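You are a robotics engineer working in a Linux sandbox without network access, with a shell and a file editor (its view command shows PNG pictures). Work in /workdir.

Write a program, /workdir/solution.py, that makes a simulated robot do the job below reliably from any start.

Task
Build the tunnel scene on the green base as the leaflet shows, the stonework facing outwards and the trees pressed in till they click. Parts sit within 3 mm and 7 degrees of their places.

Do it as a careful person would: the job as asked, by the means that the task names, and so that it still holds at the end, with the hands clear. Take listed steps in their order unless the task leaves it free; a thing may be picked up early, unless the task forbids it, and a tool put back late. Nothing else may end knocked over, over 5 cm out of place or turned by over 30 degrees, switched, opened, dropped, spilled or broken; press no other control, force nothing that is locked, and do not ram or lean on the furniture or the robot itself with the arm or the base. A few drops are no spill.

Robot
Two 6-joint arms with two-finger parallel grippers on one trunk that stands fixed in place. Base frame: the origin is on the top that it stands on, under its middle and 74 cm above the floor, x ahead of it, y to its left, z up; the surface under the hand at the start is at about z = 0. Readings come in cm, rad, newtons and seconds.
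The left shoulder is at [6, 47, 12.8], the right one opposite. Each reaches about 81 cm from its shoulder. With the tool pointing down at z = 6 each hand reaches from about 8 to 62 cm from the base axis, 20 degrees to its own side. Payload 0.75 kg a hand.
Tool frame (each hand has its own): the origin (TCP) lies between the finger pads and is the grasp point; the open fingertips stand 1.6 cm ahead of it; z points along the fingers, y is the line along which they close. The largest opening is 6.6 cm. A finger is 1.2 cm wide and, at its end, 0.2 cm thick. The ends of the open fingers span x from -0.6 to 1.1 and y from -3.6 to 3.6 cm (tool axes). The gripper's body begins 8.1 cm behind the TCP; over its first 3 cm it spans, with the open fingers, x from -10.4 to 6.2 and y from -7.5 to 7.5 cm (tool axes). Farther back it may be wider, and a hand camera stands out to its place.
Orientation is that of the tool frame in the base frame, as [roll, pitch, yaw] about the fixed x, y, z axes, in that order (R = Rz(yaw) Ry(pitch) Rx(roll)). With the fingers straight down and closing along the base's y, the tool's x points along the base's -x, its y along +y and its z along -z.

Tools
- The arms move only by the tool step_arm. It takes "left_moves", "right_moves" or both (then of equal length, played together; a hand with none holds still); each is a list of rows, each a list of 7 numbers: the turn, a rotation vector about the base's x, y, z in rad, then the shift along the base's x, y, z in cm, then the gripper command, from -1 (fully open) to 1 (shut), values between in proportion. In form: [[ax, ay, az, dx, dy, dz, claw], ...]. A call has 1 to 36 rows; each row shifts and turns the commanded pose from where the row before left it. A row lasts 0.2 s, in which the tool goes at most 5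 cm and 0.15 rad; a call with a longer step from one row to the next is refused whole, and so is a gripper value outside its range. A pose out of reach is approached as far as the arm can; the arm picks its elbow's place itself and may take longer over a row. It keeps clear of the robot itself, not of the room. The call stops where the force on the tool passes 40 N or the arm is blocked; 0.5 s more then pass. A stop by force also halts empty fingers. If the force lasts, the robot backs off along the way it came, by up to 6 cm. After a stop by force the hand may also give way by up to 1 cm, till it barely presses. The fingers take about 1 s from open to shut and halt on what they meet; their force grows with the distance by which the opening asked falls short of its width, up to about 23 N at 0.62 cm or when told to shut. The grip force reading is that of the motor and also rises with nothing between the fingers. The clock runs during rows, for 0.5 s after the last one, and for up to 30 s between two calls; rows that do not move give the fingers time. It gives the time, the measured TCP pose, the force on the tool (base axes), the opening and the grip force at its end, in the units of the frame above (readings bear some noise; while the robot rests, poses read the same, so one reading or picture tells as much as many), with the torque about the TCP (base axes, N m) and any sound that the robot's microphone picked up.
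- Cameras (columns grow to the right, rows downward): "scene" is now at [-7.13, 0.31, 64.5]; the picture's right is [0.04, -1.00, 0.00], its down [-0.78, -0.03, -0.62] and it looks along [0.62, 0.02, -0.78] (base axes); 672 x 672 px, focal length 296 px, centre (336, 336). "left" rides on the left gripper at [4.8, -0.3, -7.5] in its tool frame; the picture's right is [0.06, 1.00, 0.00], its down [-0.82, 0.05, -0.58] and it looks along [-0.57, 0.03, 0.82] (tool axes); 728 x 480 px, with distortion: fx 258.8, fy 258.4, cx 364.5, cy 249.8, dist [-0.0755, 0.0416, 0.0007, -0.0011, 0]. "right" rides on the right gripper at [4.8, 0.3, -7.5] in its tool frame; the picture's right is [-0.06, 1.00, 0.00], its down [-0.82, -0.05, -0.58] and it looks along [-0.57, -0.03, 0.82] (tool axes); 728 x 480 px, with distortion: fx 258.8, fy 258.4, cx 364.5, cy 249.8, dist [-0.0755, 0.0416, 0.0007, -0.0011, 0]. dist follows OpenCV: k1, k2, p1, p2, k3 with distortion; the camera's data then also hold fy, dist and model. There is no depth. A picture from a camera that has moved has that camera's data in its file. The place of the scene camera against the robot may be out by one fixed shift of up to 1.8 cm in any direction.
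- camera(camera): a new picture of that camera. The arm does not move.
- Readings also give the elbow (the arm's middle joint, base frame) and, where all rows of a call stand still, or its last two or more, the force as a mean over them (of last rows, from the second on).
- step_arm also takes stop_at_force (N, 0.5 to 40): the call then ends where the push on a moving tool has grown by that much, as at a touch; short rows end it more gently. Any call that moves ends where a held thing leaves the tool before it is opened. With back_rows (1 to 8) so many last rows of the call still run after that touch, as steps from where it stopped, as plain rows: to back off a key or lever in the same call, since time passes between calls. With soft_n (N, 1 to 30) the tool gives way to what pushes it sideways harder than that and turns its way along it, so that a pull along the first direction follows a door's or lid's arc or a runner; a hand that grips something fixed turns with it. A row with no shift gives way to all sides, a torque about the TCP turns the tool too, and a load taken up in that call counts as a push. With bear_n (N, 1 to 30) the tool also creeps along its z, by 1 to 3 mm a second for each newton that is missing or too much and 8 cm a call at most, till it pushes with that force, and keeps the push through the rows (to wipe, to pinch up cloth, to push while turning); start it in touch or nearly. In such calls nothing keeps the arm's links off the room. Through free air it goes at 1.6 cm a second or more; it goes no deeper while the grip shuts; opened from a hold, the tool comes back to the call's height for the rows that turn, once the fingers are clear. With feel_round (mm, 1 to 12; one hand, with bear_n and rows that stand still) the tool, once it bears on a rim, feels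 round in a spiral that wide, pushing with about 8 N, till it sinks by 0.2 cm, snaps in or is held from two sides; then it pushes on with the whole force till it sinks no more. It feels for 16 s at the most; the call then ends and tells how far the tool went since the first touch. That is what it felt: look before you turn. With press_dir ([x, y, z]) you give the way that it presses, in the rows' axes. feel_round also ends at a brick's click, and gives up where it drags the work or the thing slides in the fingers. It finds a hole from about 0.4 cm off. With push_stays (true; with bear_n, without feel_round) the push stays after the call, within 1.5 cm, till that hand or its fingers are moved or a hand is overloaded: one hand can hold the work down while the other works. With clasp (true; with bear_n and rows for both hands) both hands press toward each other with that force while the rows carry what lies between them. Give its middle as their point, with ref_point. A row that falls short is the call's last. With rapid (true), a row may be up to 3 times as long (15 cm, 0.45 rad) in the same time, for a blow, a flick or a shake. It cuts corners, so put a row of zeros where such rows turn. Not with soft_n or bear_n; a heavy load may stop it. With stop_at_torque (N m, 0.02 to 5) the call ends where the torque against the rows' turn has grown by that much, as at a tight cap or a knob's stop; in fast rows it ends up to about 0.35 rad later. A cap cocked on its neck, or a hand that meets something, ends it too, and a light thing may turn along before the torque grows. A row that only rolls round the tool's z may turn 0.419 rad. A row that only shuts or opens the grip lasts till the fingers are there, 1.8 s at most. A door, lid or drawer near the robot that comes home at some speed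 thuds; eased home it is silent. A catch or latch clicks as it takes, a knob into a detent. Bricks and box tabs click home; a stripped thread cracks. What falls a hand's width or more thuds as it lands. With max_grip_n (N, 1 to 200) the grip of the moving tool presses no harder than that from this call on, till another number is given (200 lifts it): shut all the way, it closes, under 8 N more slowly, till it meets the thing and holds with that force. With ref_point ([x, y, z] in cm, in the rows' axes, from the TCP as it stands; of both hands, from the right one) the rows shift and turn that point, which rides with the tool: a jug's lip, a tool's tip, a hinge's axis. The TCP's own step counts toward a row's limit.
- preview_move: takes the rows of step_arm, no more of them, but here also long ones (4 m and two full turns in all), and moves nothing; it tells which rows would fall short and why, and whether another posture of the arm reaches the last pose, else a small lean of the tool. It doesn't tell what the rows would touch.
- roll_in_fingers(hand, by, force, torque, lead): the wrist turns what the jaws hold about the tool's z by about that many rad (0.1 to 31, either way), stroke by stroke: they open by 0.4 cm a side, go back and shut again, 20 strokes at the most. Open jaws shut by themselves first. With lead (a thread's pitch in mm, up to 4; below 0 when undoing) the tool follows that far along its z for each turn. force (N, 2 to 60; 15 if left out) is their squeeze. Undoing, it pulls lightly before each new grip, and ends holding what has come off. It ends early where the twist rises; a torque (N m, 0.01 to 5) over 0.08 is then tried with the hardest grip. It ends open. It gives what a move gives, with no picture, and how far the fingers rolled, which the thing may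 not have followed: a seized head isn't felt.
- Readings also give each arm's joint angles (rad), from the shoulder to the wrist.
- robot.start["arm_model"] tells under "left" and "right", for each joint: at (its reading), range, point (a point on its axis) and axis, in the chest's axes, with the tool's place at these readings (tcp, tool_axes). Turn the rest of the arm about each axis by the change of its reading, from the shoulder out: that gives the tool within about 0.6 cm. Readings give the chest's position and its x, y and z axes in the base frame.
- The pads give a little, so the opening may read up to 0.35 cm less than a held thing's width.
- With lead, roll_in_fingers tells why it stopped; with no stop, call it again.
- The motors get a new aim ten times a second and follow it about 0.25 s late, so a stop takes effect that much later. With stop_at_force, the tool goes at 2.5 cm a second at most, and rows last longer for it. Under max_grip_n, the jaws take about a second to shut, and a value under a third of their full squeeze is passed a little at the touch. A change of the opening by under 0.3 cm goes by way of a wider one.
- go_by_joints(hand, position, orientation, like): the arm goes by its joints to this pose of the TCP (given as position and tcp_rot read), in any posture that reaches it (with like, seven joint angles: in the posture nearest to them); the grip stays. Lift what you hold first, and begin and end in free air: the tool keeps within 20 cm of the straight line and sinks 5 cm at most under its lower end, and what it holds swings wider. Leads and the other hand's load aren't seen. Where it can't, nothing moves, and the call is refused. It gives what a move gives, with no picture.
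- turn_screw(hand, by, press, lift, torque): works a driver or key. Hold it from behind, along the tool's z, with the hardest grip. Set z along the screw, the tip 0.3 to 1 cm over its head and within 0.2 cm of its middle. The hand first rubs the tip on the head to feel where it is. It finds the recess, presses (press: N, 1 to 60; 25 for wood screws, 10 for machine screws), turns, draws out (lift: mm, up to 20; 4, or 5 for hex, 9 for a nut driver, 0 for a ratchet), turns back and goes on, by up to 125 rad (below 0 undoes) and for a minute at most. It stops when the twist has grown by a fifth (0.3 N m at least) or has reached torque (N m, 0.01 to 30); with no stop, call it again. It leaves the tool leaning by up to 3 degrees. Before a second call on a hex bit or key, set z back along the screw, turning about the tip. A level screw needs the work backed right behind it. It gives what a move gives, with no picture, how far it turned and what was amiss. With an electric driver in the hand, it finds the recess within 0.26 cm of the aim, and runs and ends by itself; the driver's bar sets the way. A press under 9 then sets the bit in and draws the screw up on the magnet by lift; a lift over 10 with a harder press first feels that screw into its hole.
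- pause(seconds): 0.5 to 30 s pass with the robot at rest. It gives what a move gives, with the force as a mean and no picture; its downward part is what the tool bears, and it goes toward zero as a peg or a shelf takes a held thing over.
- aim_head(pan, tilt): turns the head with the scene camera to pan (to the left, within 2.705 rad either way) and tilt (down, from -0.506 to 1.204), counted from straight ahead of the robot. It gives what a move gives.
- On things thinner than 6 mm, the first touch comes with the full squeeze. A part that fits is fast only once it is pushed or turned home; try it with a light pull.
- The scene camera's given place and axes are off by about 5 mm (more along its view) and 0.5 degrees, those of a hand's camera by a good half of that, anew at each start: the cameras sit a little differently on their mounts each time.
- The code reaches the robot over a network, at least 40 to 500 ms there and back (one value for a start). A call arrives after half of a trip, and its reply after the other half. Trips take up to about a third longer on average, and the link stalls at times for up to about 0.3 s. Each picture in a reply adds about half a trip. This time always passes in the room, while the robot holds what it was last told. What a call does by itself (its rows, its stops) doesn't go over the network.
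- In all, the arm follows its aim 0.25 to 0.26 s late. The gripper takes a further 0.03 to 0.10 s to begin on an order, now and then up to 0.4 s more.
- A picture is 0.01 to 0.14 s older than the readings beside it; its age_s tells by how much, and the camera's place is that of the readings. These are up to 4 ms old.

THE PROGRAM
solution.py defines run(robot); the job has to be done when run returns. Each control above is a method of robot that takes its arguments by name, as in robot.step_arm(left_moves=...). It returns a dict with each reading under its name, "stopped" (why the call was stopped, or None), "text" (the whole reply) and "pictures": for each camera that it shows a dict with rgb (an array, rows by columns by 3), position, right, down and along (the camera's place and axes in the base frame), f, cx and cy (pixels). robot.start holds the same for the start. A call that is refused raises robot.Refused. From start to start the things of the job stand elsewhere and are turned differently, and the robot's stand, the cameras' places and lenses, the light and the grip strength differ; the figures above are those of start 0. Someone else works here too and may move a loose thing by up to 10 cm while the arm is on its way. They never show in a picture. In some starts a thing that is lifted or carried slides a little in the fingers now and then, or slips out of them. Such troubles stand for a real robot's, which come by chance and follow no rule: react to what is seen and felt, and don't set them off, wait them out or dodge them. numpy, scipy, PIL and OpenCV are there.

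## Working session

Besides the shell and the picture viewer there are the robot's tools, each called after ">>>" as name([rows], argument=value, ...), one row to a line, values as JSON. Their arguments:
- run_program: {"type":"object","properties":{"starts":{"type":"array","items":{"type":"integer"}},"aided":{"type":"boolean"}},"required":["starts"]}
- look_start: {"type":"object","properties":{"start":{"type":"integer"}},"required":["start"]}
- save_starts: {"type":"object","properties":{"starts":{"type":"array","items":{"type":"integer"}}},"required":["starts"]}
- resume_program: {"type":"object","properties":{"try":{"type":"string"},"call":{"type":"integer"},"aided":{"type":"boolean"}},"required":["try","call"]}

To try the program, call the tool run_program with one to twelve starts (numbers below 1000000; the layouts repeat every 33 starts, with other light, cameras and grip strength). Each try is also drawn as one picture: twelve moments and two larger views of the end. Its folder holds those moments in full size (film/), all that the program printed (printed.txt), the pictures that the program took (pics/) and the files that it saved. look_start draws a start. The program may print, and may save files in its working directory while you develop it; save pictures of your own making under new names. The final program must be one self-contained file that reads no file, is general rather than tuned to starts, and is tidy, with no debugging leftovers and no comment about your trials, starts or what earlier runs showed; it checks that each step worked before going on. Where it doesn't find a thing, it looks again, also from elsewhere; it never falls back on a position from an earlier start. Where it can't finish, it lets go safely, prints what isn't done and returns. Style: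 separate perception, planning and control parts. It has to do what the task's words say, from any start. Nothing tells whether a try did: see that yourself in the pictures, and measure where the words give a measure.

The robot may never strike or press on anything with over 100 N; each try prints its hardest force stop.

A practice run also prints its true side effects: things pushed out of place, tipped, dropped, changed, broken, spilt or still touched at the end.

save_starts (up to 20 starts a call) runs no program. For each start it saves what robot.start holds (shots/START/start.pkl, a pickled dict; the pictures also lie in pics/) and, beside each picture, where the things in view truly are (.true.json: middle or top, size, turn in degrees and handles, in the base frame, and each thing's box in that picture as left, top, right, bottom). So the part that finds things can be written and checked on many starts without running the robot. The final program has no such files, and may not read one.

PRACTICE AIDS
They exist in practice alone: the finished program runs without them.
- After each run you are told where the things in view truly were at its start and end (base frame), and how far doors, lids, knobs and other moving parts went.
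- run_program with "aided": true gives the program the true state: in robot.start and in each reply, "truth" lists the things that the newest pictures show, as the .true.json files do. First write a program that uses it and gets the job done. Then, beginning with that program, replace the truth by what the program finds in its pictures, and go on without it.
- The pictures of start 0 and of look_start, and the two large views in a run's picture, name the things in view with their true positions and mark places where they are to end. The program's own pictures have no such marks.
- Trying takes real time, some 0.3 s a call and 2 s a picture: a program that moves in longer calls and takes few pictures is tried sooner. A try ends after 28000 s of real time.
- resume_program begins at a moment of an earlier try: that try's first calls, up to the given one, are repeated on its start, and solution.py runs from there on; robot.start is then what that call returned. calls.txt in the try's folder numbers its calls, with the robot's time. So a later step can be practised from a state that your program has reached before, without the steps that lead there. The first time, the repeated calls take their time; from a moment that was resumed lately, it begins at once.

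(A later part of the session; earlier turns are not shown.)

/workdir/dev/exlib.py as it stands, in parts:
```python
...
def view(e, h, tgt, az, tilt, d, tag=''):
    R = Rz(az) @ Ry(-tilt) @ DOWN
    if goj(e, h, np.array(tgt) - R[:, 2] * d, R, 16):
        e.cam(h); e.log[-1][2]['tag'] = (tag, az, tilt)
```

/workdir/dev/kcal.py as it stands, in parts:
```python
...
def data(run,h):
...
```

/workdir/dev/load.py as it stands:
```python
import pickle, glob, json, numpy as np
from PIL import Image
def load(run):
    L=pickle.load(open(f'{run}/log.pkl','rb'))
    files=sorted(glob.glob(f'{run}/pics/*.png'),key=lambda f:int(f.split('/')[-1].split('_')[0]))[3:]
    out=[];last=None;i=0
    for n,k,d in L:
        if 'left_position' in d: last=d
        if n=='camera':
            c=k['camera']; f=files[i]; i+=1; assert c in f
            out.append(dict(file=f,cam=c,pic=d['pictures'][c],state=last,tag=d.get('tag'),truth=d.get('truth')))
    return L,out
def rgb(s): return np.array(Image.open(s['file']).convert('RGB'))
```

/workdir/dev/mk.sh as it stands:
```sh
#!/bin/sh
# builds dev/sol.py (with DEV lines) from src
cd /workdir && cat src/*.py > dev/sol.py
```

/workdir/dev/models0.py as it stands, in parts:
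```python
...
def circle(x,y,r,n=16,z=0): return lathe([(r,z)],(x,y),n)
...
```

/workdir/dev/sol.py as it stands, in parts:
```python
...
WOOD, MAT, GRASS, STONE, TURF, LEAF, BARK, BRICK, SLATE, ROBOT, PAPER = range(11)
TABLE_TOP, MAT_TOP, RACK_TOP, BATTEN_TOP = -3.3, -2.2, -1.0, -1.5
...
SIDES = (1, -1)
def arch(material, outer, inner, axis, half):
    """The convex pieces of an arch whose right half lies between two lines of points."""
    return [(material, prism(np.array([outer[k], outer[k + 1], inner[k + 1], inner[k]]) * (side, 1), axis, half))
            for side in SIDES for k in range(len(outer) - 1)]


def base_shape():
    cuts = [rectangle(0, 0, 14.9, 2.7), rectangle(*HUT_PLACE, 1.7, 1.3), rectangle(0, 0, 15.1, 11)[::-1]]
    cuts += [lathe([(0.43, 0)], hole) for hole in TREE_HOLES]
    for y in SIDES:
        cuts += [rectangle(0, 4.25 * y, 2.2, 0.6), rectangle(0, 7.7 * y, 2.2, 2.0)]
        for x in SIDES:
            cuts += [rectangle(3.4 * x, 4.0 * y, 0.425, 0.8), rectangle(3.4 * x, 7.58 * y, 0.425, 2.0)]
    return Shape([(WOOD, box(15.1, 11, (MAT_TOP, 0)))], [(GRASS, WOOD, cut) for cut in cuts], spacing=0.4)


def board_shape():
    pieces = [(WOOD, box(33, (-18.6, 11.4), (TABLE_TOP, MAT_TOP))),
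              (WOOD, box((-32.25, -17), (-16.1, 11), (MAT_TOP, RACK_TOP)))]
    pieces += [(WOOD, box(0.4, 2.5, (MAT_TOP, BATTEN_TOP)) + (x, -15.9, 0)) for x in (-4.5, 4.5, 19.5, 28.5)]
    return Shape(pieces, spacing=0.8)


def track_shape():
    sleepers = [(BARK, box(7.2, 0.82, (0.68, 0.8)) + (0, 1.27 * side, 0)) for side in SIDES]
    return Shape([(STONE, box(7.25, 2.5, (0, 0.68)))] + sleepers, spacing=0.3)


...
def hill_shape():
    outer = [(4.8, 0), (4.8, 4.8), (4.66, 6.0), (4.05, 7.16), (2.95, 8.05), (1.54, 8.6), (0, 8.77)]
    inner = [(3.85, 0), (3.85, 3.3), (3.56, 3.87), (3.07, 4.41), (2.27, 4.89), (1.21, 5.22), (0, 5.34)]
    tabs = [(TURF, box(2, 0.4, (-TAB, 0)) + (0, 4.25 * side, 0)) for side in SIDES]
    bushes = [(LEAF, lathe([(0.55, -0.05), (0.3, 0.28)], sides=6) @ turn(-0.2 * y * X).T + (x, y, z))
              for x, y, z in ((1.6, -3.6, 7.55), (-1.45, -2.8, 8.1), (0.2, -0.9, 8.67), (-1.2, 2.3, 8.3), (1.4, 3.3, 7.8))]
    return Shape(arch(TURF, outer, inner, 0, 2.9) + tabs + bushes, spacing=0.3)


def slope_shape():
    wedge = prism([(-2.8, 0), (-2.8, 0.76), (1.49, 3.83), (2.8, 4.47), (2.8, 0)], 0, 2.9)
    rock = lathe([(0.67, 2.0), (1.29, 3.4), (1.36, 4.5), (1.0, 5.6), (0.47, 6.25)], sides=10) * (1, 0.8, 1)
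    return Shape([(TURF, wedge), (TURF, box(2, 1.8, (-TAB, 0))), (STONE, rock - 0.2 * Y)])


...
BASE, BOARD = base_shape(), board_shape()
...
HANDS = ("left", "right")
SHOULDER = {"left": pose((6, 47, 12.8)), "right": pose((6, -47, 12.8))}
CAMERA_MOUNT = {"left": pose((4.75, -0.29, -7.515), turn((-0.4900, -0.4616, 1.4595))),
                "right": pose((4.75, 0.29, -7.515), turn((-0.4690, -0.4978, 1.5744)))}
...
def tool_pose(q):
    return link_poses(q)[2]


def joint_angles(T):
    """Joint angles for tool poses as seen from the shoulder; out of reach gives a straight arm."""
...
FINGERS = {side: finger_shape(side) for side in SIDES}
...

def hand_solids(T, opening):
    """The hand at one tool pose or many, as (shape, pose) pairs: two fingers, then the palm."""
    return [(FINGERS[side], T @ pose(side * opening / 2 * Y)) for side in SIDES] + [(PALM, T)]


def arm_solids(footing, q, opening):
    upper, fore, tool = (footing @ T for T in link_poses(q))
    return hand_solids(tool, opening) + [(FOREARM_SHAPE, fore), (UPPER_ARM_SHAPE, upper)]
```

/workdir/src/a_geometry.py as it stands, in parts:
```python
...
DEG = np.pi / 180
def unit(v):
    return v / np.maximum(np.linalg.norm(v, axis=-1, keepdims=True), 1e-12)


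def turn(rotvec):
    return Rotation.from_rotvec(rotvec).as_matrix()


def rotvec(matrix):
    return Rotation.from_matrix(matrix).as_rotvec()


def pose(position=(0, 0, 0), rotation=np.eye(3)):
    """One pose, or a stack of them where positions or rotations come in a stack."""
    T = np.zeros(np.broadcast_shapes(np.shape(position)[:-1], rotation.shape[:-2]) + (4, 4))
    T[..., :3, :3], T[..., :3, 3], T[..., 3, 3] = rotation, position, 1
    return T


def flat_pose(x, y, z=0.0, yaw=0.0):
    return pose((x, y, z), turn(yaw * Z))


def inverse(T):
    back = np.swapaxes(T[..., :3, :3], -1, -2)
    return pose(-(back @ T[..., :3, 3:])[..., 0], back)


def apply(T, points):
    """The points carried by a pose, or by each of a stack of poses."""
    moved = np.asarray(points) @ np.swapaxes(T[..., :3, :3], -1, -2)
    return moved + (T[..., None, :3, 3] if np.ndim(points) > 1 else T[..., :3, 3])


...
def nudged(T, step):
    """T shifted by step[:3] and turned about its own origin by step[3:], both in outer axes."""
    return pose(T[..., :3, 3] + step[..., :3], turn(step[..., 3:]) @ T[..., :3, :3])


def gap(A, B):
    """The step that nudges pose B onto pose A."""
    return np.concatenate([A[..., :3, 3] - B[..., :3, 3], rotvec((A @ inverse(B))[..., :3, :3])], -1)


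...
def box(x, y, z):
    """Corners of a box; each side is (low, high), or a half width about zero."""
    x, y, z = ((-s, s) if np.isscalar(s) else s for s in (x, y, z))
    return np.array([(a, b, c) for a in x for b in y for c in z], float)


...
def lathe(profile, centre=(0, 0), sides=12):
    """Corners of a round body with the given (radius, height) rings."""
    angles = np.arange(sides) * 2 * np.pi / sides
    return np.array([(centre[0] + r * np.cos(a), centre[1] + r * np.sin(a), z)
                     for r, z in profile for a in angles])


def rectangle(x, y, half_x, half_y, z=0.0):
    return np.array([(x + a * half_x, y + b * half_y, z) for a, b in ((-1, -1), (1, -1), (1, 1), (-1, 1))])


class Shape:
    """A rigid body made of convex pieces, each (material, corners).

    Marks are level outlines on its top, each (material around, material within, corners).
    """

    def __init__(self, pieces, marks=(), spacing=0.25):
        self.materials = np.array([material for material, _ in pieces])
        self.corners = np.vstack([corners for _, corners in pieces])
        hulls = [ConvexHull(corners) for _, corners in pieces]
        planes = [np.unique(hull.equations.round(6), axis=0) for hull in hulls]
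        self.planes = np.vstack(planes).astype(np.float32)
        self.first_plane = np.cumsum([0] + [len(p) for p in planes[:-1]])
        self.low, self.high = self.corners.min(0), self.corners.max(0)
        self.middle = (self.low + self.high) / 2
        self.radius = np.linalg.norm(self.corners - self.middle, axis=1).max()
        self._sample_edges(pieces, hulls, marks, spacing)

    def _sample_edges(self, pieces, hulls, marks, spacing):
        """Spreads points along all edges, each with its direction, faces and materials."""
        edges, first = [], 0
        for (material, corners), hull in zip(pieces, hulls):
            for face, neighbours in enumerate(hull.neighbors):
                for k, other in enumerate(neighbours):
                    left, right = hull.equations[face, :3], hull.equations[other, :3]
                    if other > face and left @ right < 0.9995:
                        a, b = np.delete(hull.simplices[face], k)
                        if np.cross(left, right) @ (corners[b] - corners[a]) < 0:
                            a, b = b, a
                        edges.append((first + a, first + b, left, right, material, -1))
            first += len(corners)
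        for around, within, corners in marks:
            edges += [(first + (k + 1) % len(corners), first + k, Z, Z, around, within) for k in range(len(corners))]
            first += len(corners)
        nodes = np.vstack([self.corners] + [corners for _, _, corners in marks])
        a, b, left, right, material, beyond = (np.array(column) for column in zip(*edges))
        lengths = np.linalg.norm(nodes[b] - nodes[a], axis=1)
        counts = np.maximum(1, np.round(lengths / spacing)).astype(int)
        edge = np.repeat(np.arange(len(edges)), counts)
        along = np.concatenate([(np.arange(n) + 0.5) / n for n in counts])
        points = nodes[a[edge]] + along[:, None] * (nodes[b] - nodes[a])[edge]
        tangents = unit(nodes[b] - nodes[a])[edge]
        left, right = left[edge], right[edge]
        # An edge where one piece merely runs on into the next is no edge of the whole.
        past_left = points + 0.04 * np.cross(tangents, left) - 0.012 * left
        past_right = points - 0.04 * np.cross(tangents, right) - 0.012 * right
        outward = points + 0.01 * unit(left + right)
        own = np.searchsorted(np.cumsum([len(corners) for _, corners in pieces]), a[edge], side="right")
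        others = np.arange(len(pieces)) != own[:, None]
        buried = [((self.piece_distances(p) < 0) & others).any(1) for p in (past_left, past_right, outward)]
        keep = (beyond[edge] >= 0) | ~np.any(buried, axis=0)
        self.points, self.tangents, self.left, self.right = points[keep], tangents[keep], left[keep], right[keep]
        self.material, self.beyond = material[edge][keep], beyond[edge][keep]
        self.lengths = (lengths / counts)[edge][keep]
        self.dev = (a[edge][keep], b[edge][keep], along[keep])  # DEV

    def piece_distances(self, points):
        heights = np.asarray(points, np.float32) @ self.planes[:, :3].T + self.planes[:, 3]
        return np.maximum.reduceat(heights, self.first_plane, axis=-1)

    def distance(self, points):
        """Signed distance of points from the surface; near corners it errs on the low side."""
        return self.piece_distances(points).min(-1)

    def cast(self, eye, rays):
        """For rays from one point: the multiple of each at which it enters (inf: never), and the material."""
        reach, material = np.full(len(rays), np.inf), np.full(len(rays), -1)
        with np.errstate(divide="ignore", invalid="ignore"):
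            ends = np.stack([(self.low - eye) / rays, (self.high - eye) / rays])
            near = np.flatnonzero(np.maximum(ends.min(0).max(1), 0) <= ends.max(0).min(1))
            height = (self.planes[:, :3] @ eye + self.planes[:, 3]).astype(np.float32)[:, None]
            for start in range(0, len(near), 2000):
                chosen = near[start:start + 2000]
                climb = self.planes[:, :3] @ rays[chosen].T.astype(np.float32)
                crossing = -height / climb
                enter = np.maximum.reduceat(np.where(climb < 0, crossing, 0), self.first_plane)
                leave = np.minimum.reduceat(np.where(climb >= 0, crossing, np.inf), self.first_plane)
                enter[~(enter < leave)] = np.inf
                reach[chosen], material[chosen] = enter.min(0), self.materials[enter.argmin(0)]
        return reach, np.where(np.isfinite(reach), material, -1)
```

View /workdir/v/a.png

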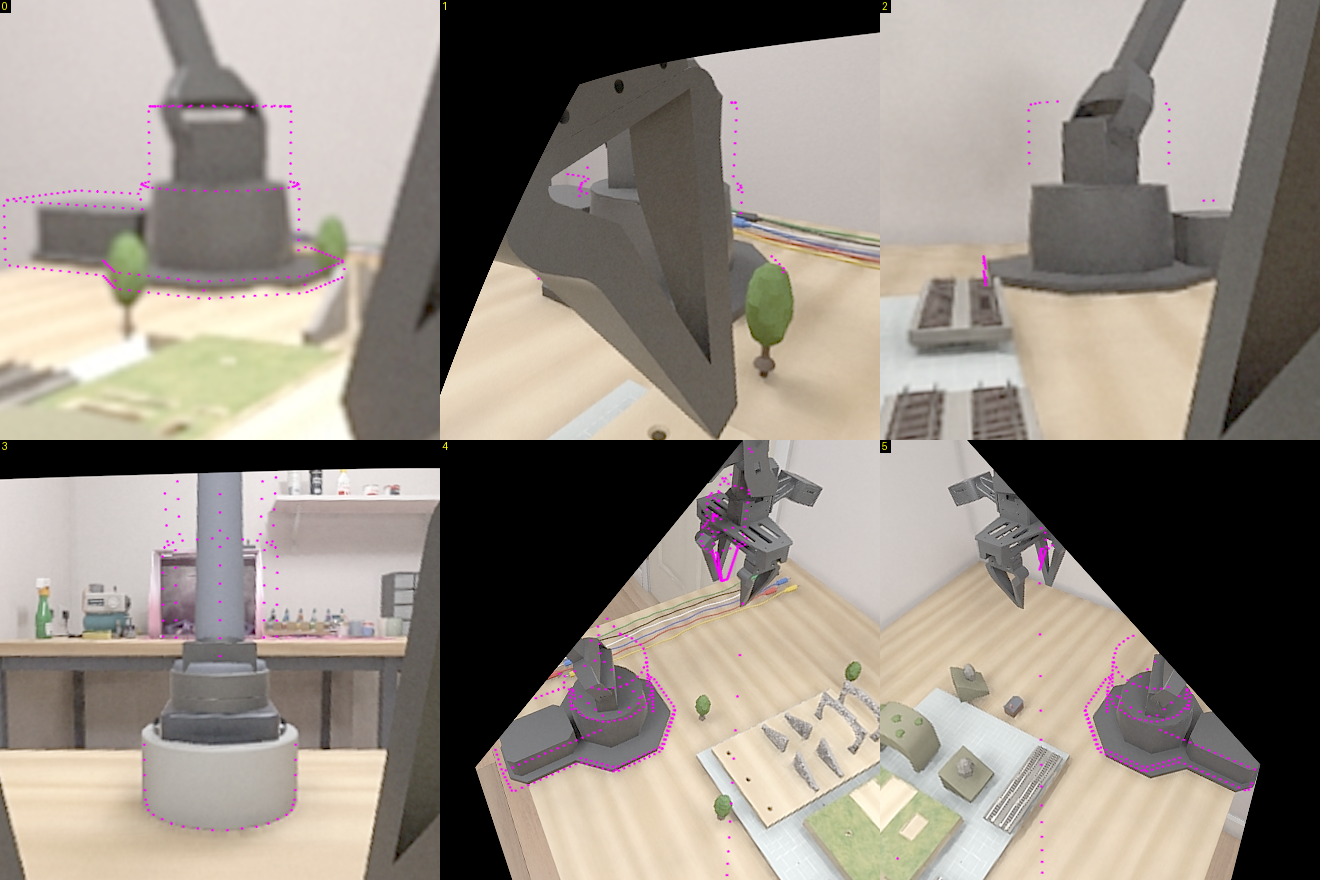

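```bash
cd /workdir && python - <<'E'
s=open('src/c_body.py').read()
a=s.index('FOOT = '); b=s.index('def hand_solids')
s=s[:a]+'''FOOT = Shape([(ROBOT, lathe([(11.05, -12.8), (11.05, -11.8)], sides=8) @ turn(np.pi / 8 * Z)),
              (ROBOT, lathe([(7.0, -12), (6.8, -5.0)])), (ROBOT, lathe([(5.5, -5), (5.5, 2.5)])),
              (ROBOT, box((-20, 0), 5.5, (-12.8, -7.2)))], spacing=1.0)
MAST = Shape([(ROBOT, lathe([(4.9, 0), (4.9, 6.5), (3.2, 13)])), (ROBOT, lathe([(1.7, 13), (1.7, 62)], sides=8))],
             spacing=1.0)


'''+s[b:]
open('src/c_body.py','w').write(s)
s=open('src/b_kit.py').read()
s=s.replace("[(GRASS, WOOD, cut) for cut in cuts]","[(GRASS, cut) for cut in cuts]")
s=s.replace("return Shape(pieces, spacing=0.8)","return Shape(pieces, [(MAT, rectangle(0, -3.6, 33, 15, MAT_TOP)[::-1])], spacing=0.8)")
s=s.replace("(0.68, 0.8)","(0.66, 0.78)").replace("box(7.25, 2.5, (0, 0.68))","box(7.25, 2.49, (0, 0.66))").replace("arch(TURF, outer, inner, 0, 2.9)","arch(TURF, outer, inner, 0, 2.88)").replace("(2.8, 0)], 0, 2.9)","(2.8, 0)], 0, 2.88)").replace("(3.85, 0), (3.85, 3.3)","(3.88, 0), (3.88, 3.3)").replace("1.88","1.9").replace("3.15","3.1")
open('src/b_kit.py','w').write(s)
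s=open('src/a_geometry.py').read()
a=s.index('class Shape'); b=s.index('    def piece_distances')
s=s[:a]+'''class Shape:
    """A rigid body made of convex pieces, each (material, corners).

    Marks are level outlines on its top, each (material that lies around it, corners).
    """

    def __init__(self, pieces, marks=(), spacing=0.25):
        self.materials = np.array([material for material, _ in pieces])
        self.corners = np.vstack([corners for _, corners in pieces])
        hulls = [ConvexHull(corners) for _, corners in pieces]
        planes = [np.unique(hull.equations.round(6), axis=0) for hull in hulls]
        self.planes = np.vstack(planes).astype(np.float32)
        self.first_plane = np.cumsum([0] + [len(p) for p in planes[:-1]])
        self.low, self.high = self.corners.min(0), self.corners.max(0)
        self.middle = (self.low + self.high) / 2
        self.radius = np.linalg.norm(self.corners - self.middle, axis=1).max()
        self.marks = marks
        self._sample_edges(hulls, marks, spacing)
        probes = np.vstack([self.corners, self.points[~self.marked]])
        self.probes = probes[np.unique(np.round(probes / spacing), axis=0, return_index=True)[1]]

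    def _sample_edges(self, hulls, marks, spacing):
        """Spreads points along all edges, each with its direction, its two faces and its material."""
        edges = []
        for piece, hull in enumerate(hulls):
            for face, neighbours in enumerate(hull.neighbors):
                for k, other in enumerate(neighbours):
                    left, right = hull.equations[face, :3], hull.equations[other, :3]
                    if other > face and left @ right < 0.9995:
                        a, b = hull.points[np.delete(hull.simplices[face], k)]
                        ends = (a, b) if np.cross(left, right) @ (b - a) > 0 else (b, a)
                        edges.append((*ends, left, right, self.materials[piece], piece))
        for material, corners in marks:
            edges += [(corners[k], corners[k - 1], Z, Z, material, -1) for k in range(len(corners))]
        a, b, left, right, material, piece = (np.array(column) for column in zip(*edges))
        lengths = np.linalg.norm(b - a, axis=1)
        counts = np.maximum(1, np.round(lengths / spacing)).astype(int)
        edge = np.repeat(np.arange(len(edges)), counts)
        points = a[edge] + np.concatenate([(np.arange(n) + 0.5) / n for n in counts])[:, None] * (b - a)[edge]
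        tangents, left, right, piece = unit(b - a)[edge], left[edge], right[edge], piece[edge]
        # An edge where one piece merely runs on into the next is no edge of the whole.
        past_left = points + 0.04 * np.cross(tangents, left) - 0.012 * left
        past_right = points - 0.04 * np.cross(tangents, right) - 0.012 * right
        outward = points + 0.01 * unit(left + right)
        others = np.arange(len(hulls)) != piece[:, None]
        buried = [((self.piece_distances(p) < 0) & others).any(1) for p in (past_left, past_right, outward)]
        keep = (piece < 0) | ~np.any(buried, axis=0)
        self.points, self.tangents, self.left, self.right = points[keep], tangents[keep], left[keep], right[keep]
        self.material, self.marked = material[edge][keep], piece[keep] < 0
        self.lengths = (lengths / counts)[edge][keep]
        self.sharp = (self.left * self.right).sum(1) < 0.7

'''+s[b:]
s+='''

def cast(solids, eye, rays):
    """The multiple of each ray at which it first meets one of the (shape, pose) pairs, and the material there."""
    reach, material = np.full(len(rays), np.inf), np.full(len(rays), -1)
    for shape, T in solids:
        hit, found = shape.cast((eye - T[:3, 3]) @ T[:3, :3], rays @ T[:3, :3])
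        material = np.where(hit < reach, found, material)
        reach = np.minimum(hit, reach)
    return reach, material


def clearance(shape, poses, solids, enough):
    """For each of a stack of poses, how far the shape keeps from the solids, up to `enough`."""
    least = np.full(len(poses), float(enough))

    def probe(outer, points, rows):
        row, column = np.nonzero(((points > outer.low - enough) & (points < outer.high + enough)).all(-1))
        for start in range(0, len(row), 20000):
            chosen = slice(start, start + 20000)
            np.minimum.at(least, rows[row[chosen]], outer.distance(points[row[chosen], column[chosen]]))

    for other, T in solids:
        relative = inverse(T) @ poses
        middles = apply(relative, shape.middle)
        extents = abs(relative[:, :3, :3]) @ (shape.high - shape.middle) + enough
        near = np.flatnonzero(((middles + extents > other.low) & (middles - extents < other.high)).all(1))
        for start in range(0, len(near), 300):
            rows = near[start:start + 300]
            probe(other, apply(relative[rows], shape.probes), rows)
            probe(shape, apply(inverse(relative[rows]), other.probes), rows)
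    return least
'''
s=s.replace('''        reach, material = np.full(len(rays), np.inf), np.full(len(rays), -1)
        with np.errstate(divide="ignore", invalid="ignore"):
            ends = np.stack([(self.low - eye) / rays, (self.high - eye) / rays])
            near = np.flatnonzero(np.maximum(ends.min(0).max(1), 0) <= ends.max(0).min(1))
''','''        reach, material = np.full(len(rays), np.inf), np.full(len(rays), -1)
        toward = self.middle - eye
        near = np.flatnonzero(toward @ toward - np.maximum(rays @ toward, 0) ** 2 / (rays ** 2 @ np.ones(3))
                              < self.radius ** 2)
        with np.errstate(divide="ignore", invalid="ignore"):
''')
open('src/a_geometry.py','w').write(s)
E
cat > src/d_perception.py <<'E'


# ======================================================================================
# Perception: pictures and edge fitting
# ======================================================================================
# A tint is (log red/green, log blue/green, log brightness), counted from the colour of the mat.
# For each material: its mean tint, the spread of the tint, and how the hues drift with brightness.

TINTS = {
    WOOD: ((0.17, -0.23, -0.10), (0.050, 0.050, 0.35), (-0.12, 0.05)),
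    MAT: ((0.00, 0.00, -0.05), (0.020, 0.020, 0.35), (0.00, 0.00)),
    GRASS: ((-0.015, -0.50, -0.42), (0.040, 0.040, 0.25), (0.00, 0.00)),
    STONE: ((0.11, -0.08, -0.70), (0.040, 0.045, 0.45), (0.00, 0.00)),
    TURF: ((0.08, -0.27, -0.85), (0.025, 0.040, 0.35), (0.00, 0.00)),
    LEAF: ((-0.20, -0.73, -1.10), (0.050, 0.090, 0.35), (0.00, 0.00)),
    BARK: ((0.21, -0.15, -1.10), (0.040, 0.050, 0.35), (0.00, 0.00)),
    BRICK: ((0.33, -0.22, -1.35), (0.090, 0.060, 0.40), (0.00, 0.00)),
    SLATE: ((0.03, 0.06, -0.75), (0.020, 0.025, 0.30), (0.00, 0.00)),
    ROBOT: ((0.05, -0.05, -1.60), (0.040, 0.060, 0.35), (0.00, 0.00)),
    PAPER: ((0.04, -0.03, 0.10), (0.040, 0.050, 0.30), (0.00, 0.00)),
}
TINT_MEAN, TINT_SPREAD, TINT_DRIFT = (np.array(column, np.float32) for column in zip(*TINTS.values()))
PLAIN_WHITE = np.array([0.0, -0.04, 5.15], np.float32)


def tint_misfit(tints, material):
    """Squared distance of tints from a material's, in units of its spread."""
    off = tints - TINT_MEAN[material]
    off[..., :2] -= off[..., 2:] * TINT_DRIFT[material]
    return (off / TINT_SPREAD[material]) ** 2 @ np.ones(3, np.float32)


class Picture:
    """One picture with its lens, its place in the world, and the robot's parts that may be in view."""

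    def __init__(self, name, data):
        self.name = name
        self.light = cv2.GaussianBlur((data["rgb"].astype(np.float32) + 8) ** 2, (0, 0), 0.6)
        self.size = np.array(self.light.shape[1::-1])
        self.focal = np.array([data["f"], data.get("fy", data["f"])], float)
        self.centre = np.array([data["cx"], data["cy"]]) - 0.5
        self.distortion = np.array(data.get("dist", np.zeros(5)), float)
        self.reported = pose(data["position"], turn(rotvec(np.column_stack([data[k] for k in ("right", "down", "along")]))))
        self.pose, self.white, self.robot_solids = self.reported, PLAIN_WHITE, []

    @property
    def eye(self):
        return self.pose[:3, 3]

    def project(self, points):
        local = (points - self.eye) @ self.pose[:3, :3]
        x, y = np.clip(local[:, :2] / np.maximum(local[:, 2:], 1e-3), -9, 9).T
        k1, k2, p1, p2, k3 = self.distortion
        r = x * x + y * y
        gain = 1 + r * (k1 + r * (k2 + r * k3))
        bent = [x * gain + 2 * p1 * x * y + p2 * (r + 2 * x * x), y * gain + p1 * (r + 2 * y * y) + 2 * p2 * x * y]
        return np.column_stack(bent) * self.focal + self.centre

    def frames(self, pixels, border=3):
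        return ((pixels > border) & (pixels < self.size - 1 - border)).all(-1)

    def sample(self, pixels):
        """The light at a two-dimensional array of pixel positions."""
        return cv2.remap(self.light, pixels.astype(np.float32), None, cv2.INTER_LINEAR, borderMode=cv2.BORDER_REPLICATE)

    def tints(self, light):
        return np.log(light) @ np.float32([[3, 0, 1], [-3, -3, 1], [0, 3, 1]]) / 6 - self.white

    def sees(self, points, solids):
        """Which points lie in the picture with nothing before them."""
        rays = points - self.eye
        hit = cast(solids + self.robot_solids, self.eye, rays)[0]
        return self.frames(self.project(points)) & ((1 - hit) * np.linalg.norm(rays, axis=1) < 0.15)

    def outline(self, shape, T, solids):
        """The edge points of a shape that should show, and on which side of each its material lies.

        The side is 1 for the left, -1 for the right, and 0 for both, as at a crease.
        """
        eye = apply(inverse(T), self.eye)
        toward = eye - shape.points
        left, right = (toward * shape.left).sum(1) > 0, (toward * shape.right).sum(1) > 0
        side = left.astype(int) - (right & ~shape.marked)
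        index = np.flatnonzero((side != 0) | (left & shape.sharp))
        index = index[self.frames(self.project(apply(T, shape.points[index])))]
        depth = np.linalg.norm(toward[index], axis=1)
        rays = -toward[index] @ T[:3, :3].T
        clear = (1 - shape.cast(eye, -toward[index])[0]) * depth < 0.05
        clear &= (1 - cast(solids, self.eye, rays)[0]) * depth < 0.12
        beside = unit(np.cross(rays, shape.tangents[index] @ T[:3, :3].T)) * depth[:, None] * 4 / self.focal[0]
        robot = [solid for solid in self.robot_solids if ROBOT not in shape.materials]
        clear &= (cast(robot, self.eye, np.vstack([rays + beside, rays - beside]))[0] > 1).reshape(2, -1).all(0)
        return index[clear], side[index[clear]]

    def match_edges(self, shape, T, index, side, reach):
        """Searches across each edge point, `reach` pixels either way, for the edge in the picture.

        Gives the pixels found, the edge normals, how good each find is, and each point's share of the outline.
        """
        points = apply(T, shape.points[index])
        pixels = self.project(points)
        along = (self.project(points + 0.01 * shape.tangents[index] @ T[:3, :3].T) - pixels) * 100
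        share = np.minimum(np.linalg.norm(along, axis=1) * shape.lengths[index] / 4, 1)
        along = unit(along)
        outward = along @ [[0, 1], [-1, 0]] * np.where(side < 0, -1, 1)[:, None]
        step = 0.5 if reach <= 6 else 1.0
        flank = round(2 / step)
        offsets = step * np.arange(-round(reach / step) - flank, round(reach / step) + flank + 1)
        lines = pixels[:, None] + offsets[:, None] * outward[:, None]
        light = sum(self.sample(lines + k * along[:, None]) for k in (-1.4, 0, 1.4)) / 3
        slope = np.linalg.norm(np.gradient(light, step, axis=1), axis=2)
        tints = self.tints(light)
        likeness = 1 / (1 + tint_misfit(tints, shape.material[index, None]) / 12) ** 2
        inner, outer = likeness[:, :-2 * flank], likeness[:, 2 * flank:]
        before, here, after = (slope[:, flank + k:len(offsets) - flank + k] for k in (-1, 0, 1))
        contrast = np.linalg.norm((tints[:, :-2 * flank] - tints[:, 2 * flank:]) * (2.5, 2.0, 1.0), axis=2)
        crispness = here / light[:, flank:-flank].mean(2)
        fitting = np.where(side[:, None] == 0, 0.15 + 0.6 * np.minimum(inner, outer),
                           0.1 + 0.3 * inner + 0.9 * np.sqrt(np.maximum(inner - outer, 0)))
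        quality = (np.clip(contrast / 0.25 - 0.15, 0, 1) * crispness / (crispness + 0.15) * fitting
                   * ((here >= before) & (here > after)))
        offsets = offsets[flank:-flank]
        best = np.arange(len(index)), (quality * np.exp(-(offsets / reach) ** 2)).argmax(1)
        curve = np.minimum(before[best] - 2 * here[best] + after[best], -1e-6)
        offset = offsets[best[1]] + step * np.clip(0.5 * (before[best] - after[best]) / curve, -1, 1)
        return pixels + offset[:, None] * outward, outward, np.minimum(2 * quality[best], 1), share


class Fit:
    """The pose at which a shape's edges lie best on those in some pictures.

    It starts at `start` and is drawn toward `expected`, whose covariance is `spread`. Afterwards `spread` is
    the covariance of the result, `extent` tells how much outline was in view and `agreement` which share of
    it was found.
    """

    def __init__(self, shape, pictures, solids, expected, spread, reaches, start=None):
        self.pose = expected if start is None else start
        stiffness = np.linalg.inv(spread)
        self.spread, self.agreement, self.extent = spread, 0.0, 0.0
        outlined = None
        for reach in reaches:
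            if outlined is None or np.abs(gap(self.pose, outlined) * np.repeat([1, shape.radius], 3)).max() > 0.12:
                outlined = self.pose
                outlines = [(picture, *picture.outline(shape, self.pose, solids)) for picture in pictures]
            matches = [(picture, shape.points[index], *picture.match_edges(shape, self.pose, index, side, reach))
                       for picture, index, side in outlines if len(index)]
            for tolerance in np.maximum(reach * np.array([1.0, 0.6, 0.4]), 1.0):
                self._improve(matches, expected, stiffness, tolerance)

    def _improve(self, matches, expected, stiffness, tolerance):
        """One step of robust least squares."""
        H, g = stiffness.copy(), stiffness @ gap(expected, self.pose)
        agreeing = self.extent = 0.0
        for picture, points, found, normals, quality, share in matches:
            points = apply(self.pose, points)
            across = (picture.project((points + 1e-3 * np.eye(4, 3, -1)[:, None]).reshape(-1, 3)).reshape(4, -1, 2)
                      * normals).sum(2)
            by_shift = (across[1:] - across[0]).T * 1e3
            J = np.hstack([by_shift, np.cross(points - self.pose[:3, 3], by_shift)])
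            miss = (found * normals).sum(1) - across[0]
            weight = quality * share / (1 + (miss / tolerance) ** 2) ** 2 / tolerance ** 2
            H += J.T @ (J * weight[:, None])
            g += J.T @ (weight * miss)
            agreeing += (np.minimum(2 * quality, 1) * share * np.exp(-(miss / 1.3) ** 2)).sum()
            self.extent += share.sum()
        self.spread = np.linalg.inv(H)
        self.pose = nudged(self.pose, self.spread @ g)
        self.agreement = agreeing / max(self.extent, 1)


def spread_of(shift, twist):
    """A pose covariance from standard deviations, each one number or one for each axis."""
    return np.diag(np.concatenate([np.ones(3) * shift, np.ones(3) * twist]) ** 2)


# ======================================================================================
# Perception: where the robot and its cameras truly are
# ======================================================================================

def grid(xs, ys, z):
    return np.stack(np.broadcast_arrays(xs[None, :], ys[:, None], z), -1)


def on_marked_top(shape, points):
    """Which points, in the shape's own axes, lie on the material that its marks bound."""
    inside = np.zeros(len(points), bool)
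    for _, corners in shape.marks:
        sides = np.cross(corners - np.roll(corners, 1, 0), Z)
        heights = points @ sides.T - (corners * sides).sum(1)
        inside ^= (heights > 0).all(1) | (heights < 0).all(1)
    return inside & (abs(points[:, 2] - shape.marks[0][1][0, 2]) < 0.02)


def spot_base(picture, expected, reach, swing):
    """Looks for the pattern of the base's top in a plan view around the expected pose; gives (pose, likeness)."""
    cell = 0.25
    xs, ys = np.arange(-66, 67) * cell, np.arange(-50, 51) * cell
    pattern = on_marked_top(BASE, grid(xs, ys, 0.0).reshape(-1, 3)).reshape(len(ys), -1).astype(np.float32) * 2 - 1
    pattern = cv2.GaussianBlur(pattern, (0, 0), 1.2)
    extra = round(reach / cell)
    span = np.arange(-72 - extra, 73 + extra) * cell
    points = apply(expected, grid(span, span, 0.0).reshape(-1, 3))
    tints = picture.tints(picture.sample(picture.project(points).reshape(len(span), -1, 2)))
    green = np.clip((-tints[..., 1] - 1.2 * tints[..., 0] - 0.3) / 0.12, -1, 1)
    green = (green * picture.sees(points, []).reshape(green.shape)).astype(np.float32)
    middle, best = (len(span) - 1) / 2, (expected, -1.0)
    for yaw in np.arange(-swing, swing + 1e-6, 2 * DEG):
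        upright = cv2.warpAffine(green, cv2.getRotationMatrix2D((middle, middle), yaw / DEG, 1), green.shape)
        _, score, _, corner = cv2.minMaxLoc(cv2.matchTemplate(upright, pattern, cv2.TM_CCORR) / abs(pattern).sum())
        if score > best[1]:
            best = expected @ flat_pose(0, 0, 0, yaw) @ flat_pose(span[corner[0]] - xs[0], span[corner[1]] - ys[0]), score
    return best


class Calibration:
    """A Gaussian belief about the arms' joint errors and footings, the cameras' mounts and the base's place.

    Each arm also has a drift: a small further joint error that holds only near the present posture.
    """

    DRIFT = 0.0012
    FIRST = {"left": 0, "right": 24, "scene": 48, "base": 54}

    def __init__(self, stand):
        """`stand` is a rough pose of the robot's frame in the world."""
        self.stand = stand
        arm = ([0.025, 0.012, 0.015, 0.05, 0.05, 0.05] + [self.DRIFT] * 6
               + [1.6, 1.6, 0.2, 0.006, 0.006, 0.001] + [0.25] * 3 + [0.004] * 3)
        self.state = np.zeros(60)
        self.spread = np.diag(np.square(2 * arm + [1.2] * 3 + [0.012] * 3 + [0.3, 0.3, 0.005, 0.0003, 0.0003, 0.015]))
        self.postures = {}

    def _values(self, name, group, state):
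        first = self.FIRST[name] + 6 * group
        return (self.state if state is None else state)[..., first:first + 6]

    def joint_errors(self, hand, state=None):
        return self._values(hand, 0, state) + self._values(hand, 1, state)

    def footing(self, hand, state=None):
        return nudged(self.stand @ SHOULDER[hand], self._values(hand, 2, state))

    def base(self, state=None):
        return nudged(np.eye(4), self._values("base", 0, state))

    def tool(self, hand, q, state=None):
        """The true tool pose at the given joint readings."""
        return self.footing(hand, state) @ tool_pose(q + self.joint_errors(hand, state))

    def readings(self, hand, T):
        """The joint readings at which the tool truly has the given pose."""
        q = joint_angles(inverse(self.footing(hand)) @ T) - self.joint_errors(hand)
        return (q + np.pi) % (2 * np.pi) - np.pi

    def camera(self, picture, state=None):
        if picture.name == "scene":
            return nudged(self.stand @ picture.reported, self._values("scene", 0, state))
        mount = nudged(CAMERA_MOUNT[picture.name], self._values(picture.name, 3, state))
        return self.tool(picture.name, self.postures[picture.name], state) @ mount

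    def note_posture(self, picture):
        """Takes the joint readings from a hand camera's reported place; the drift fades with the way gone."""
        hand = picture.name
        q = joint_angles(inverse(SHOULDER[hand]) @ picture.reported @ inverse(CAMERA_MOUNT[hand]))
        keep = np.ones(60)
        self._values(hand, 1, keep)[:] = np.exp(-np.linalg.norm(q - self.postures.get(hand, q)) - 0.02)
        self.state *= keep
        self.spread = self.spread * np.outer(keep, keep) + np.diag((1 - keep ** 2) * self.DRIFT ** 2)
        self.postures[hand] = q

    def loosen_base(self, shift):
        """Allows for the base having been pushed by about so much."""
        self.spread[54:, 54:] += spread_of((shift, shift, 0), (0, 0, shift / 12))

    def _apparent(self, picture, body):
        """Where a body seems to be from the picture's present place, and how that depends on the state."""
        states = self.state + 1e-5 * np.eye(61, 60, -1)
        poses = picture.pose @ inverse(self.camera(picture, states)) @ body(states)
        return poses[0], gap(poses[1:], poses[0]).T * 1e5

    def doubt(self, picture, body, points):
        """By how many pixels points of a body may lie off their expected places."""
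        T, J = self._apparent(picture, body)
        sizes, axes = np.linalg.eigh(J @ self.spread @ J.T)
        pixels = picture.project(apply(T, points))
        moved = picture.project(apply(nudged(T, (axes * np.sqrt(abs(sizes))).T), points).reshape(-1, 3))
        off = np.sqrt(((moved.reshape(6, -1, 2) - pixels) ** 2).sum((0, 2)))[picture.frames(pixels)]
        return np.median(off) if len(off) else 0.0

    def observe(self, picture, shape, body, solids, reaches, slack, start=None, least=0.6):
        """Fits a shape whose pose is body(state) and, if its edges agree, learns from the fit.

        `slack` is how far, in cm, a fit may err as a whole.
        """
        expected, J = self._apparent(picture, body)
        loose = spread_of(slack, slack / 15)
        before = J @ self.spread @ J.T + loose
        fit = Fit(shape, [picture], solids, expected, before, reaches, start)
        if fit.agreement > least and fit.extent > 15:
            prior = self.state.copy()
            for _ in range(3):
                T, J = self._apparent(picture, body)
                total = J @ self.spread @ J.T + loose
                gain = self.spread @ J.T @ np.linalg.inv(total)
                self.state = prior + gain @ (gap(fit.pose, T) + J @ (self.state - prior))
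            after = np.linalg.inv(np.linalg.inv(fit.spread) - np.linalg.inv(before) + np.linalg.inv(total))
            self.spread = self.spread - gain @ (total - after) @ gain.T
            self.spread = (self.spread + self.spread.T) / 2
            picture.pose = self.camera(picture)
        return fit
E
dev/mk.sh; cat > dev/dv.py <<'E'
"""offline helpers on top of the built solution"""
import sys,pickle,glob,json,time; sys.path[:0]=['/workdir/dev']
from sol import *
from mont import mont
from PIL import Image
np.set_printoptions(precision=3,suppress=True,linewidth=190)
def img(p,gam=0.8): return np.clip(255*(np.maximum(np.sqrt(p.light)-8,0)/255)**gam,0,255).astype(np.uint8)
def show(p,items=(),c=None,r=6,n=330,scale=1.0,solids=None,gam=0.8):
    items=list(items)
    if c is None:
        o=cv2.resize(img(p,gam),None,fx=scale,fy=scale,interpolation=cv2.INTER_AREA); f=lambda P:(p.project(P)+0.5)*scale-0.5
    else:
        c=np.array(c,float); z=unit(c-p.eye); x=unit(np.cross(z,Z+1e-3*Y)); y=np.cross(z,x); g=np.linspace(-r,r,n); G=c+g[None,:,None]*x+g[:,None,None]*y
        o=cv2.remap(img(p,gam),p.project(G.reshape(-1,3)).reshape(n,n,2).astype(np.float32),None,cv2.INTER_CUBIC)
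        def f(P): Q=P-p.eye; Q=Q*(np.linalg.norm(c-p.eye)/(Q@z))[:,None]; return (np.c_[Q@x,Q@y]+r)/(2*r)*(n-1)
    for k,(sh,T) in enumerate(items):
        i,_=p.outline(sh,T,items[:k]+items[k+1:] if solids is None else solids)
        for u in np.clip(f(apply(T,sh.points[i])),-99,9999): cv2.circle(o,tuple(np.round(u*16).astype(int).tolist()),8,(255,0,255),-1,cv2.LINE_AA,4)
    return o
E
cat > dev/t14.py <<'E'
from dv import *
from load import load,rgb
def qr(h,d): return joint_angles(inverse(SHOULDER[h])@pose(d[h+'_position'],Rotation.from_euler('xyz',d[h+'_tcp_rot']).as_matrix()))
JAWS=Shape([(ROBOT,c+s*3.3*Y) for s in SIDES for c in (FINGERS[s].corners[:8],FINGERS[s].corners[8:28])])
ims=[]
for s in range(0,40):
    d=pickle.load(open(f'shots/{s}/start.pkl','rb')); t=time.time()
    p=Picture('scene',d['pictures']['scene']); p.robot_solids=[x for h in HANDS for x in arm_solids(SHOULDER[h],qr(h,d),6.6)]
    B,sc=spot_base(p,flat_pose(34,0,3.3,-90*DEG),22,30*DEG)
    cal=Calibration(inverse(B)); p.pose=cal.camera(p); p.robot_solids=[(a,inverse(B)@b) for a,b in p.robot_solids]
    f=cal.observe(p,BASE,cal.base,[],(6,3,2),0.01); g=cal.observe(p,BOARD,lambda x:np.eye(4),[(BASE,cal.base())],(6,3,2),0.03,least=0.4)
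    print(s,B[:2,3],'%.2f %.2f %.2f'%(sc,f.agreement,g.agreement),cal.state[[54,55,59]],'%.1fs'%(time.time()-t),end=' | ')
    for h in HANDS:
        p=Picture(h,d['pictures'][h]); cal.note_posture(p); p.pose=cal.camera(p)
        f=cal.observe(p,JAWS,lambda x:cal.tool(h,cal.postures[h],x),[],(40,20,10,5,2),0.02)
        p.robot_solids=arm_solids(cal.footing(h),cal.postures[h],6.6)
        B2,sc=spot_base(p,cal.base(),10,10*DEG)
        g=cal.observe(p,BASE,cal.base,[],(14,8,5,3,2),0.01,B2)
        print('%.2f'%f.agreement,'%.2f %.2f %d'%(sc,g.agreement,g.extent),end=' | ')
    print()
E
python dev/t14.py
```

```text
0 [38.5   0.25] 0.93 0.72 0.56 [0.058 0.057 0.002] 0.2s | 0.66 0.00 0.00 0 | 0.69 0.00 0.00 0 | 
1 [28.5 -1. ] 0.94 0.74 0.49 [ 0.056  0.025 -0.002] 0.2s | 0.79 0.00 0.00 0 | 0.67 0.00 0.00 0 | 
2 [27.25  4.  ] 0.87 0.74 0.52 [ 0.021  0.03  -0.   ] 0.1s | 0.66 0.00 0.00 0 | 0.49 0.00 0.00 0 | 
3 [33.5   9.25] 0.93 0.70 0.52 [ 0.037  0.057 -0.001] 0.2s | 0.70 0.00 0.00 0 | 0.52 0.00 0.00 0 | 
4 [32.25 -0.5 ] 0.95 0.74 0.51 [ 0.023  0.048 -0.   ] 0.2s | 0.70 0.00 0.00 0 | 0.68 0.00 0.00 0 | 
5 [26.75  5.5 ] 0.96 0.74 0.59 [ 0.036  0.033 -0.001] 0.1s | 0.61 0.00 0.00 0 | 0.52 0.00 0.00 0 | 
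6 [34.25  4.5 ] 0.91 0.70 0.56 [ 0.02   0.053 -0.   ] 0.2s | 0.70 0.00 0.00 0 | 0.43 0.00 0.00 0 | 
7 [32.5  4.5] 0.91 0.74 0.55 [ 0.033  0.044 -0.   ] 0.2s | 0.68 0.00 0.00 0 | 0.27 0.00 0.00 0 | 
8 [32.75  0.25] 0.91 0.70 0.57 [0.017 0.017 0.001] 0.2s | 0.48 0.00 0.00 0 | 0.36 0.00 0.00 0 | 
9 [32.75  4.5 ] 0.94 0.72 0.51 [0.015 0.052 0.   ] 0.2s | 0.68 0.00 0.00 0 | 0.72 0.00 0.00 0 | 
10 [33.  4.] 0.95 0.71 0.58 [ 0.018  0.052 -0.   ] 0.2s | 0.59 0.00 0.00 0 | 0.69 0.00 0.00 0 | 
11 [37.   3.5] 0.88 0.72 0.63 [-0.003  0.053  0.   ] 0.2s | 0.52 0.00 0.00 0 | 0.42 0.00 0.00 0 | 
12 [34.  9.] 0.92 0.69 0.52 [0.053 0.027 0.001] 0.2s | 0.55 0.00 0.00 0 | 0.62 0.00 0.00 0 | 
13 [28.75  4.75] 0.91 0.76 0.57 [ 0.016  0.028 -0.   ] 0.2s | 0.59 0.00 0.00 0 | 0.72 0.00 0.00 0 | 
14 [38.5  -1.25] 0.88 0.72 0.49 [ 0.038 -0.002 -0.001] 0.2s | 0.69 0.00 0.00 0 | 0.61 0.00 0.00 0 | 
15 [34.  -0.5] 0.88 0.73 0.55 [-0.017  0.069  0.001] 0.2s | 0.54 0.00 0.00 0 | 0.43 0.00 0.00 0 | 
16 [38.25  8.5 ] 0.91 0.73 0.56 [0.003 0.039 0.   ] 0.2s | 0.42 0.00 0.00 0 | 0.55 0.00 0.00 0 | 
17 [38.5 -1. ] 0.93 0.75 0.54 [0.023 0.066 0.001] 0.2s | 0.62 0.00 0.00 0 | 0.58 0.00 0.00 0 | 
18 [29.5 -0.5] 0.93 0.73 0.57 [0.016 0.02  0.001] 0.2s | 0.66 0.00 0.00 0 | 0.52 0.00 0.00 0 | 
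19 [38.75  0.  ] 0.92 0.70 0.59 [0.035 0.044 0.   ] 0.2s | 0.67 0.00 0.00 0 | 0.45 0.00 0.00 0 | 
20 [39.  9.] 0.89 0.66 0.53 [-0.012  0.019  0.001] 0.2s | 0.71 0.00 0.00 0 | 0.68 0.00 0.00 0 | 
21 [28.25 -2.  ] 0.93 0.74 0.50 [-0.036  0.024  0.   ] 0.2s | 0.46 0.00 0.00 0 | 0.60 0.00 0.00 0 | 
22 [27.5  5.5] 0.96 0.75 0.56 [ 0.044  0.041 -0.   ] 0.1s | 0.72 0.00 0.00 0 | 0.55 0.00 0.00 0 | 
23 [33.   -1.75] 0.91 0.71 0.56 [0.005 0.037 0.   ] 0.2s | 0.62 0.00 0.00 0 | 0.65 0.00 0.00 0 | 
24 [39.25  9.75] 0.94 0.73 0.59 [0.    0.057 0.001] 0.2s | 0.65 0.00 0.00 0 | 0.53 0.00 0.00 0 | 
25 [33.5  -0.25] 0.95 0.76 0.52 [ 0.025  0.052 -0.001] 0.2s | 0.68 0.00 0.00 0 | 0.60 0.00 0.00 0 | 
26 [38.25  2.5 ] 0.90 0.74 0.57 [-0.021  0.035 -0.002] 0.2s | 0.71 0.00 0.00 0 | 0.58 0.00 0.00 0 | 
27 [37.5  -1.25] 0.90 0.71 0.59 [ 0.014  0.046 -0.002] 0.2s | 0.72 0.00 0.00 0 | 0.55 0.00 0.00 0 | 
28 [35.  5.] 0.94 0.71 0.55 [ 0.012  0.036 -0.   ] 0.2s | 0.56 0.00 0.00 0 | 0.72 0.00 0.00 0 | 
29 [27.5  -1.75] 0.93 0.78 0.54 [0.035 0.06  0.   ] 0.2s | 0.70 0.00 0.00 0 | 0.70 0.00 0.00 0 | 
30 [28.5 -2. ] 0.90 0.70 0.57 [0.028 0.035 0.001] 0.1s | 0.63 0.00 0.00 0 | 0.49 0.00 0.00 0 | 
31 [38.25  5.25] 0.94 0.70 0.59 [0.063 0.054 0.   ] 0.2s | 0.60 0.00 0.00 0 | 0.69 0.00 0.00 0 | 
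32 [32.5 -0.5] 0.95 0.73 0.54 [0.018 0.036 0.002] 0.2s | 0.70 0.00 0.00 0 | 0.66 0.00 0.00 0 | 
33 [37.   -0.25] 0.93 0.69 0.56 [ 0.045  0.005 -0.003] 0.2s | 0.66 0.00 0.00 0 | 0.50 0.00 0.00 0 | 
34 [29. -1.] 0.93 0.77 0.54 [0.033 0.023 0.   ] 0.1s | 0.35 0.00 0.00 0 | 0.66 0.00 0.00 0 | 
35 [27.5  4.5] 0.91 0.75 0.52 [ 0.018  0.048 -0.   ] 0.1s | 0.73 0.00 0.00 0 | 0.57 0.00 0.00 0 | 
36 [33.75 10.75] 0.91 0.68 0.50 [ 0.092  0.055 -0.001] 0.2s | 0.59 0.00 0.00 0 | 0.64 0.00 0.00 0 | 
37 [34.75 -1.75] 0.95 0.71 0.66 [0.03  0.048 0.   ] 0.2s | 0.64 0.00 0.00 0 | 0.65 0.00 0.00 0 | 
38 [27.5  4. ] 0.95 0.75 0.54 [ 0.028  0.041 -0.   ] 0.2s | 0.61 0.00 0.00 0 | 0.39 0.00 0.00 0 | 
39 [33.    3.75] 0.92 0.72 0.65 [0.025 0.039 0.001] 0.2s | 0.53 0.00 0.00 0 | 0.65 0.00 0.00 0 | 
```

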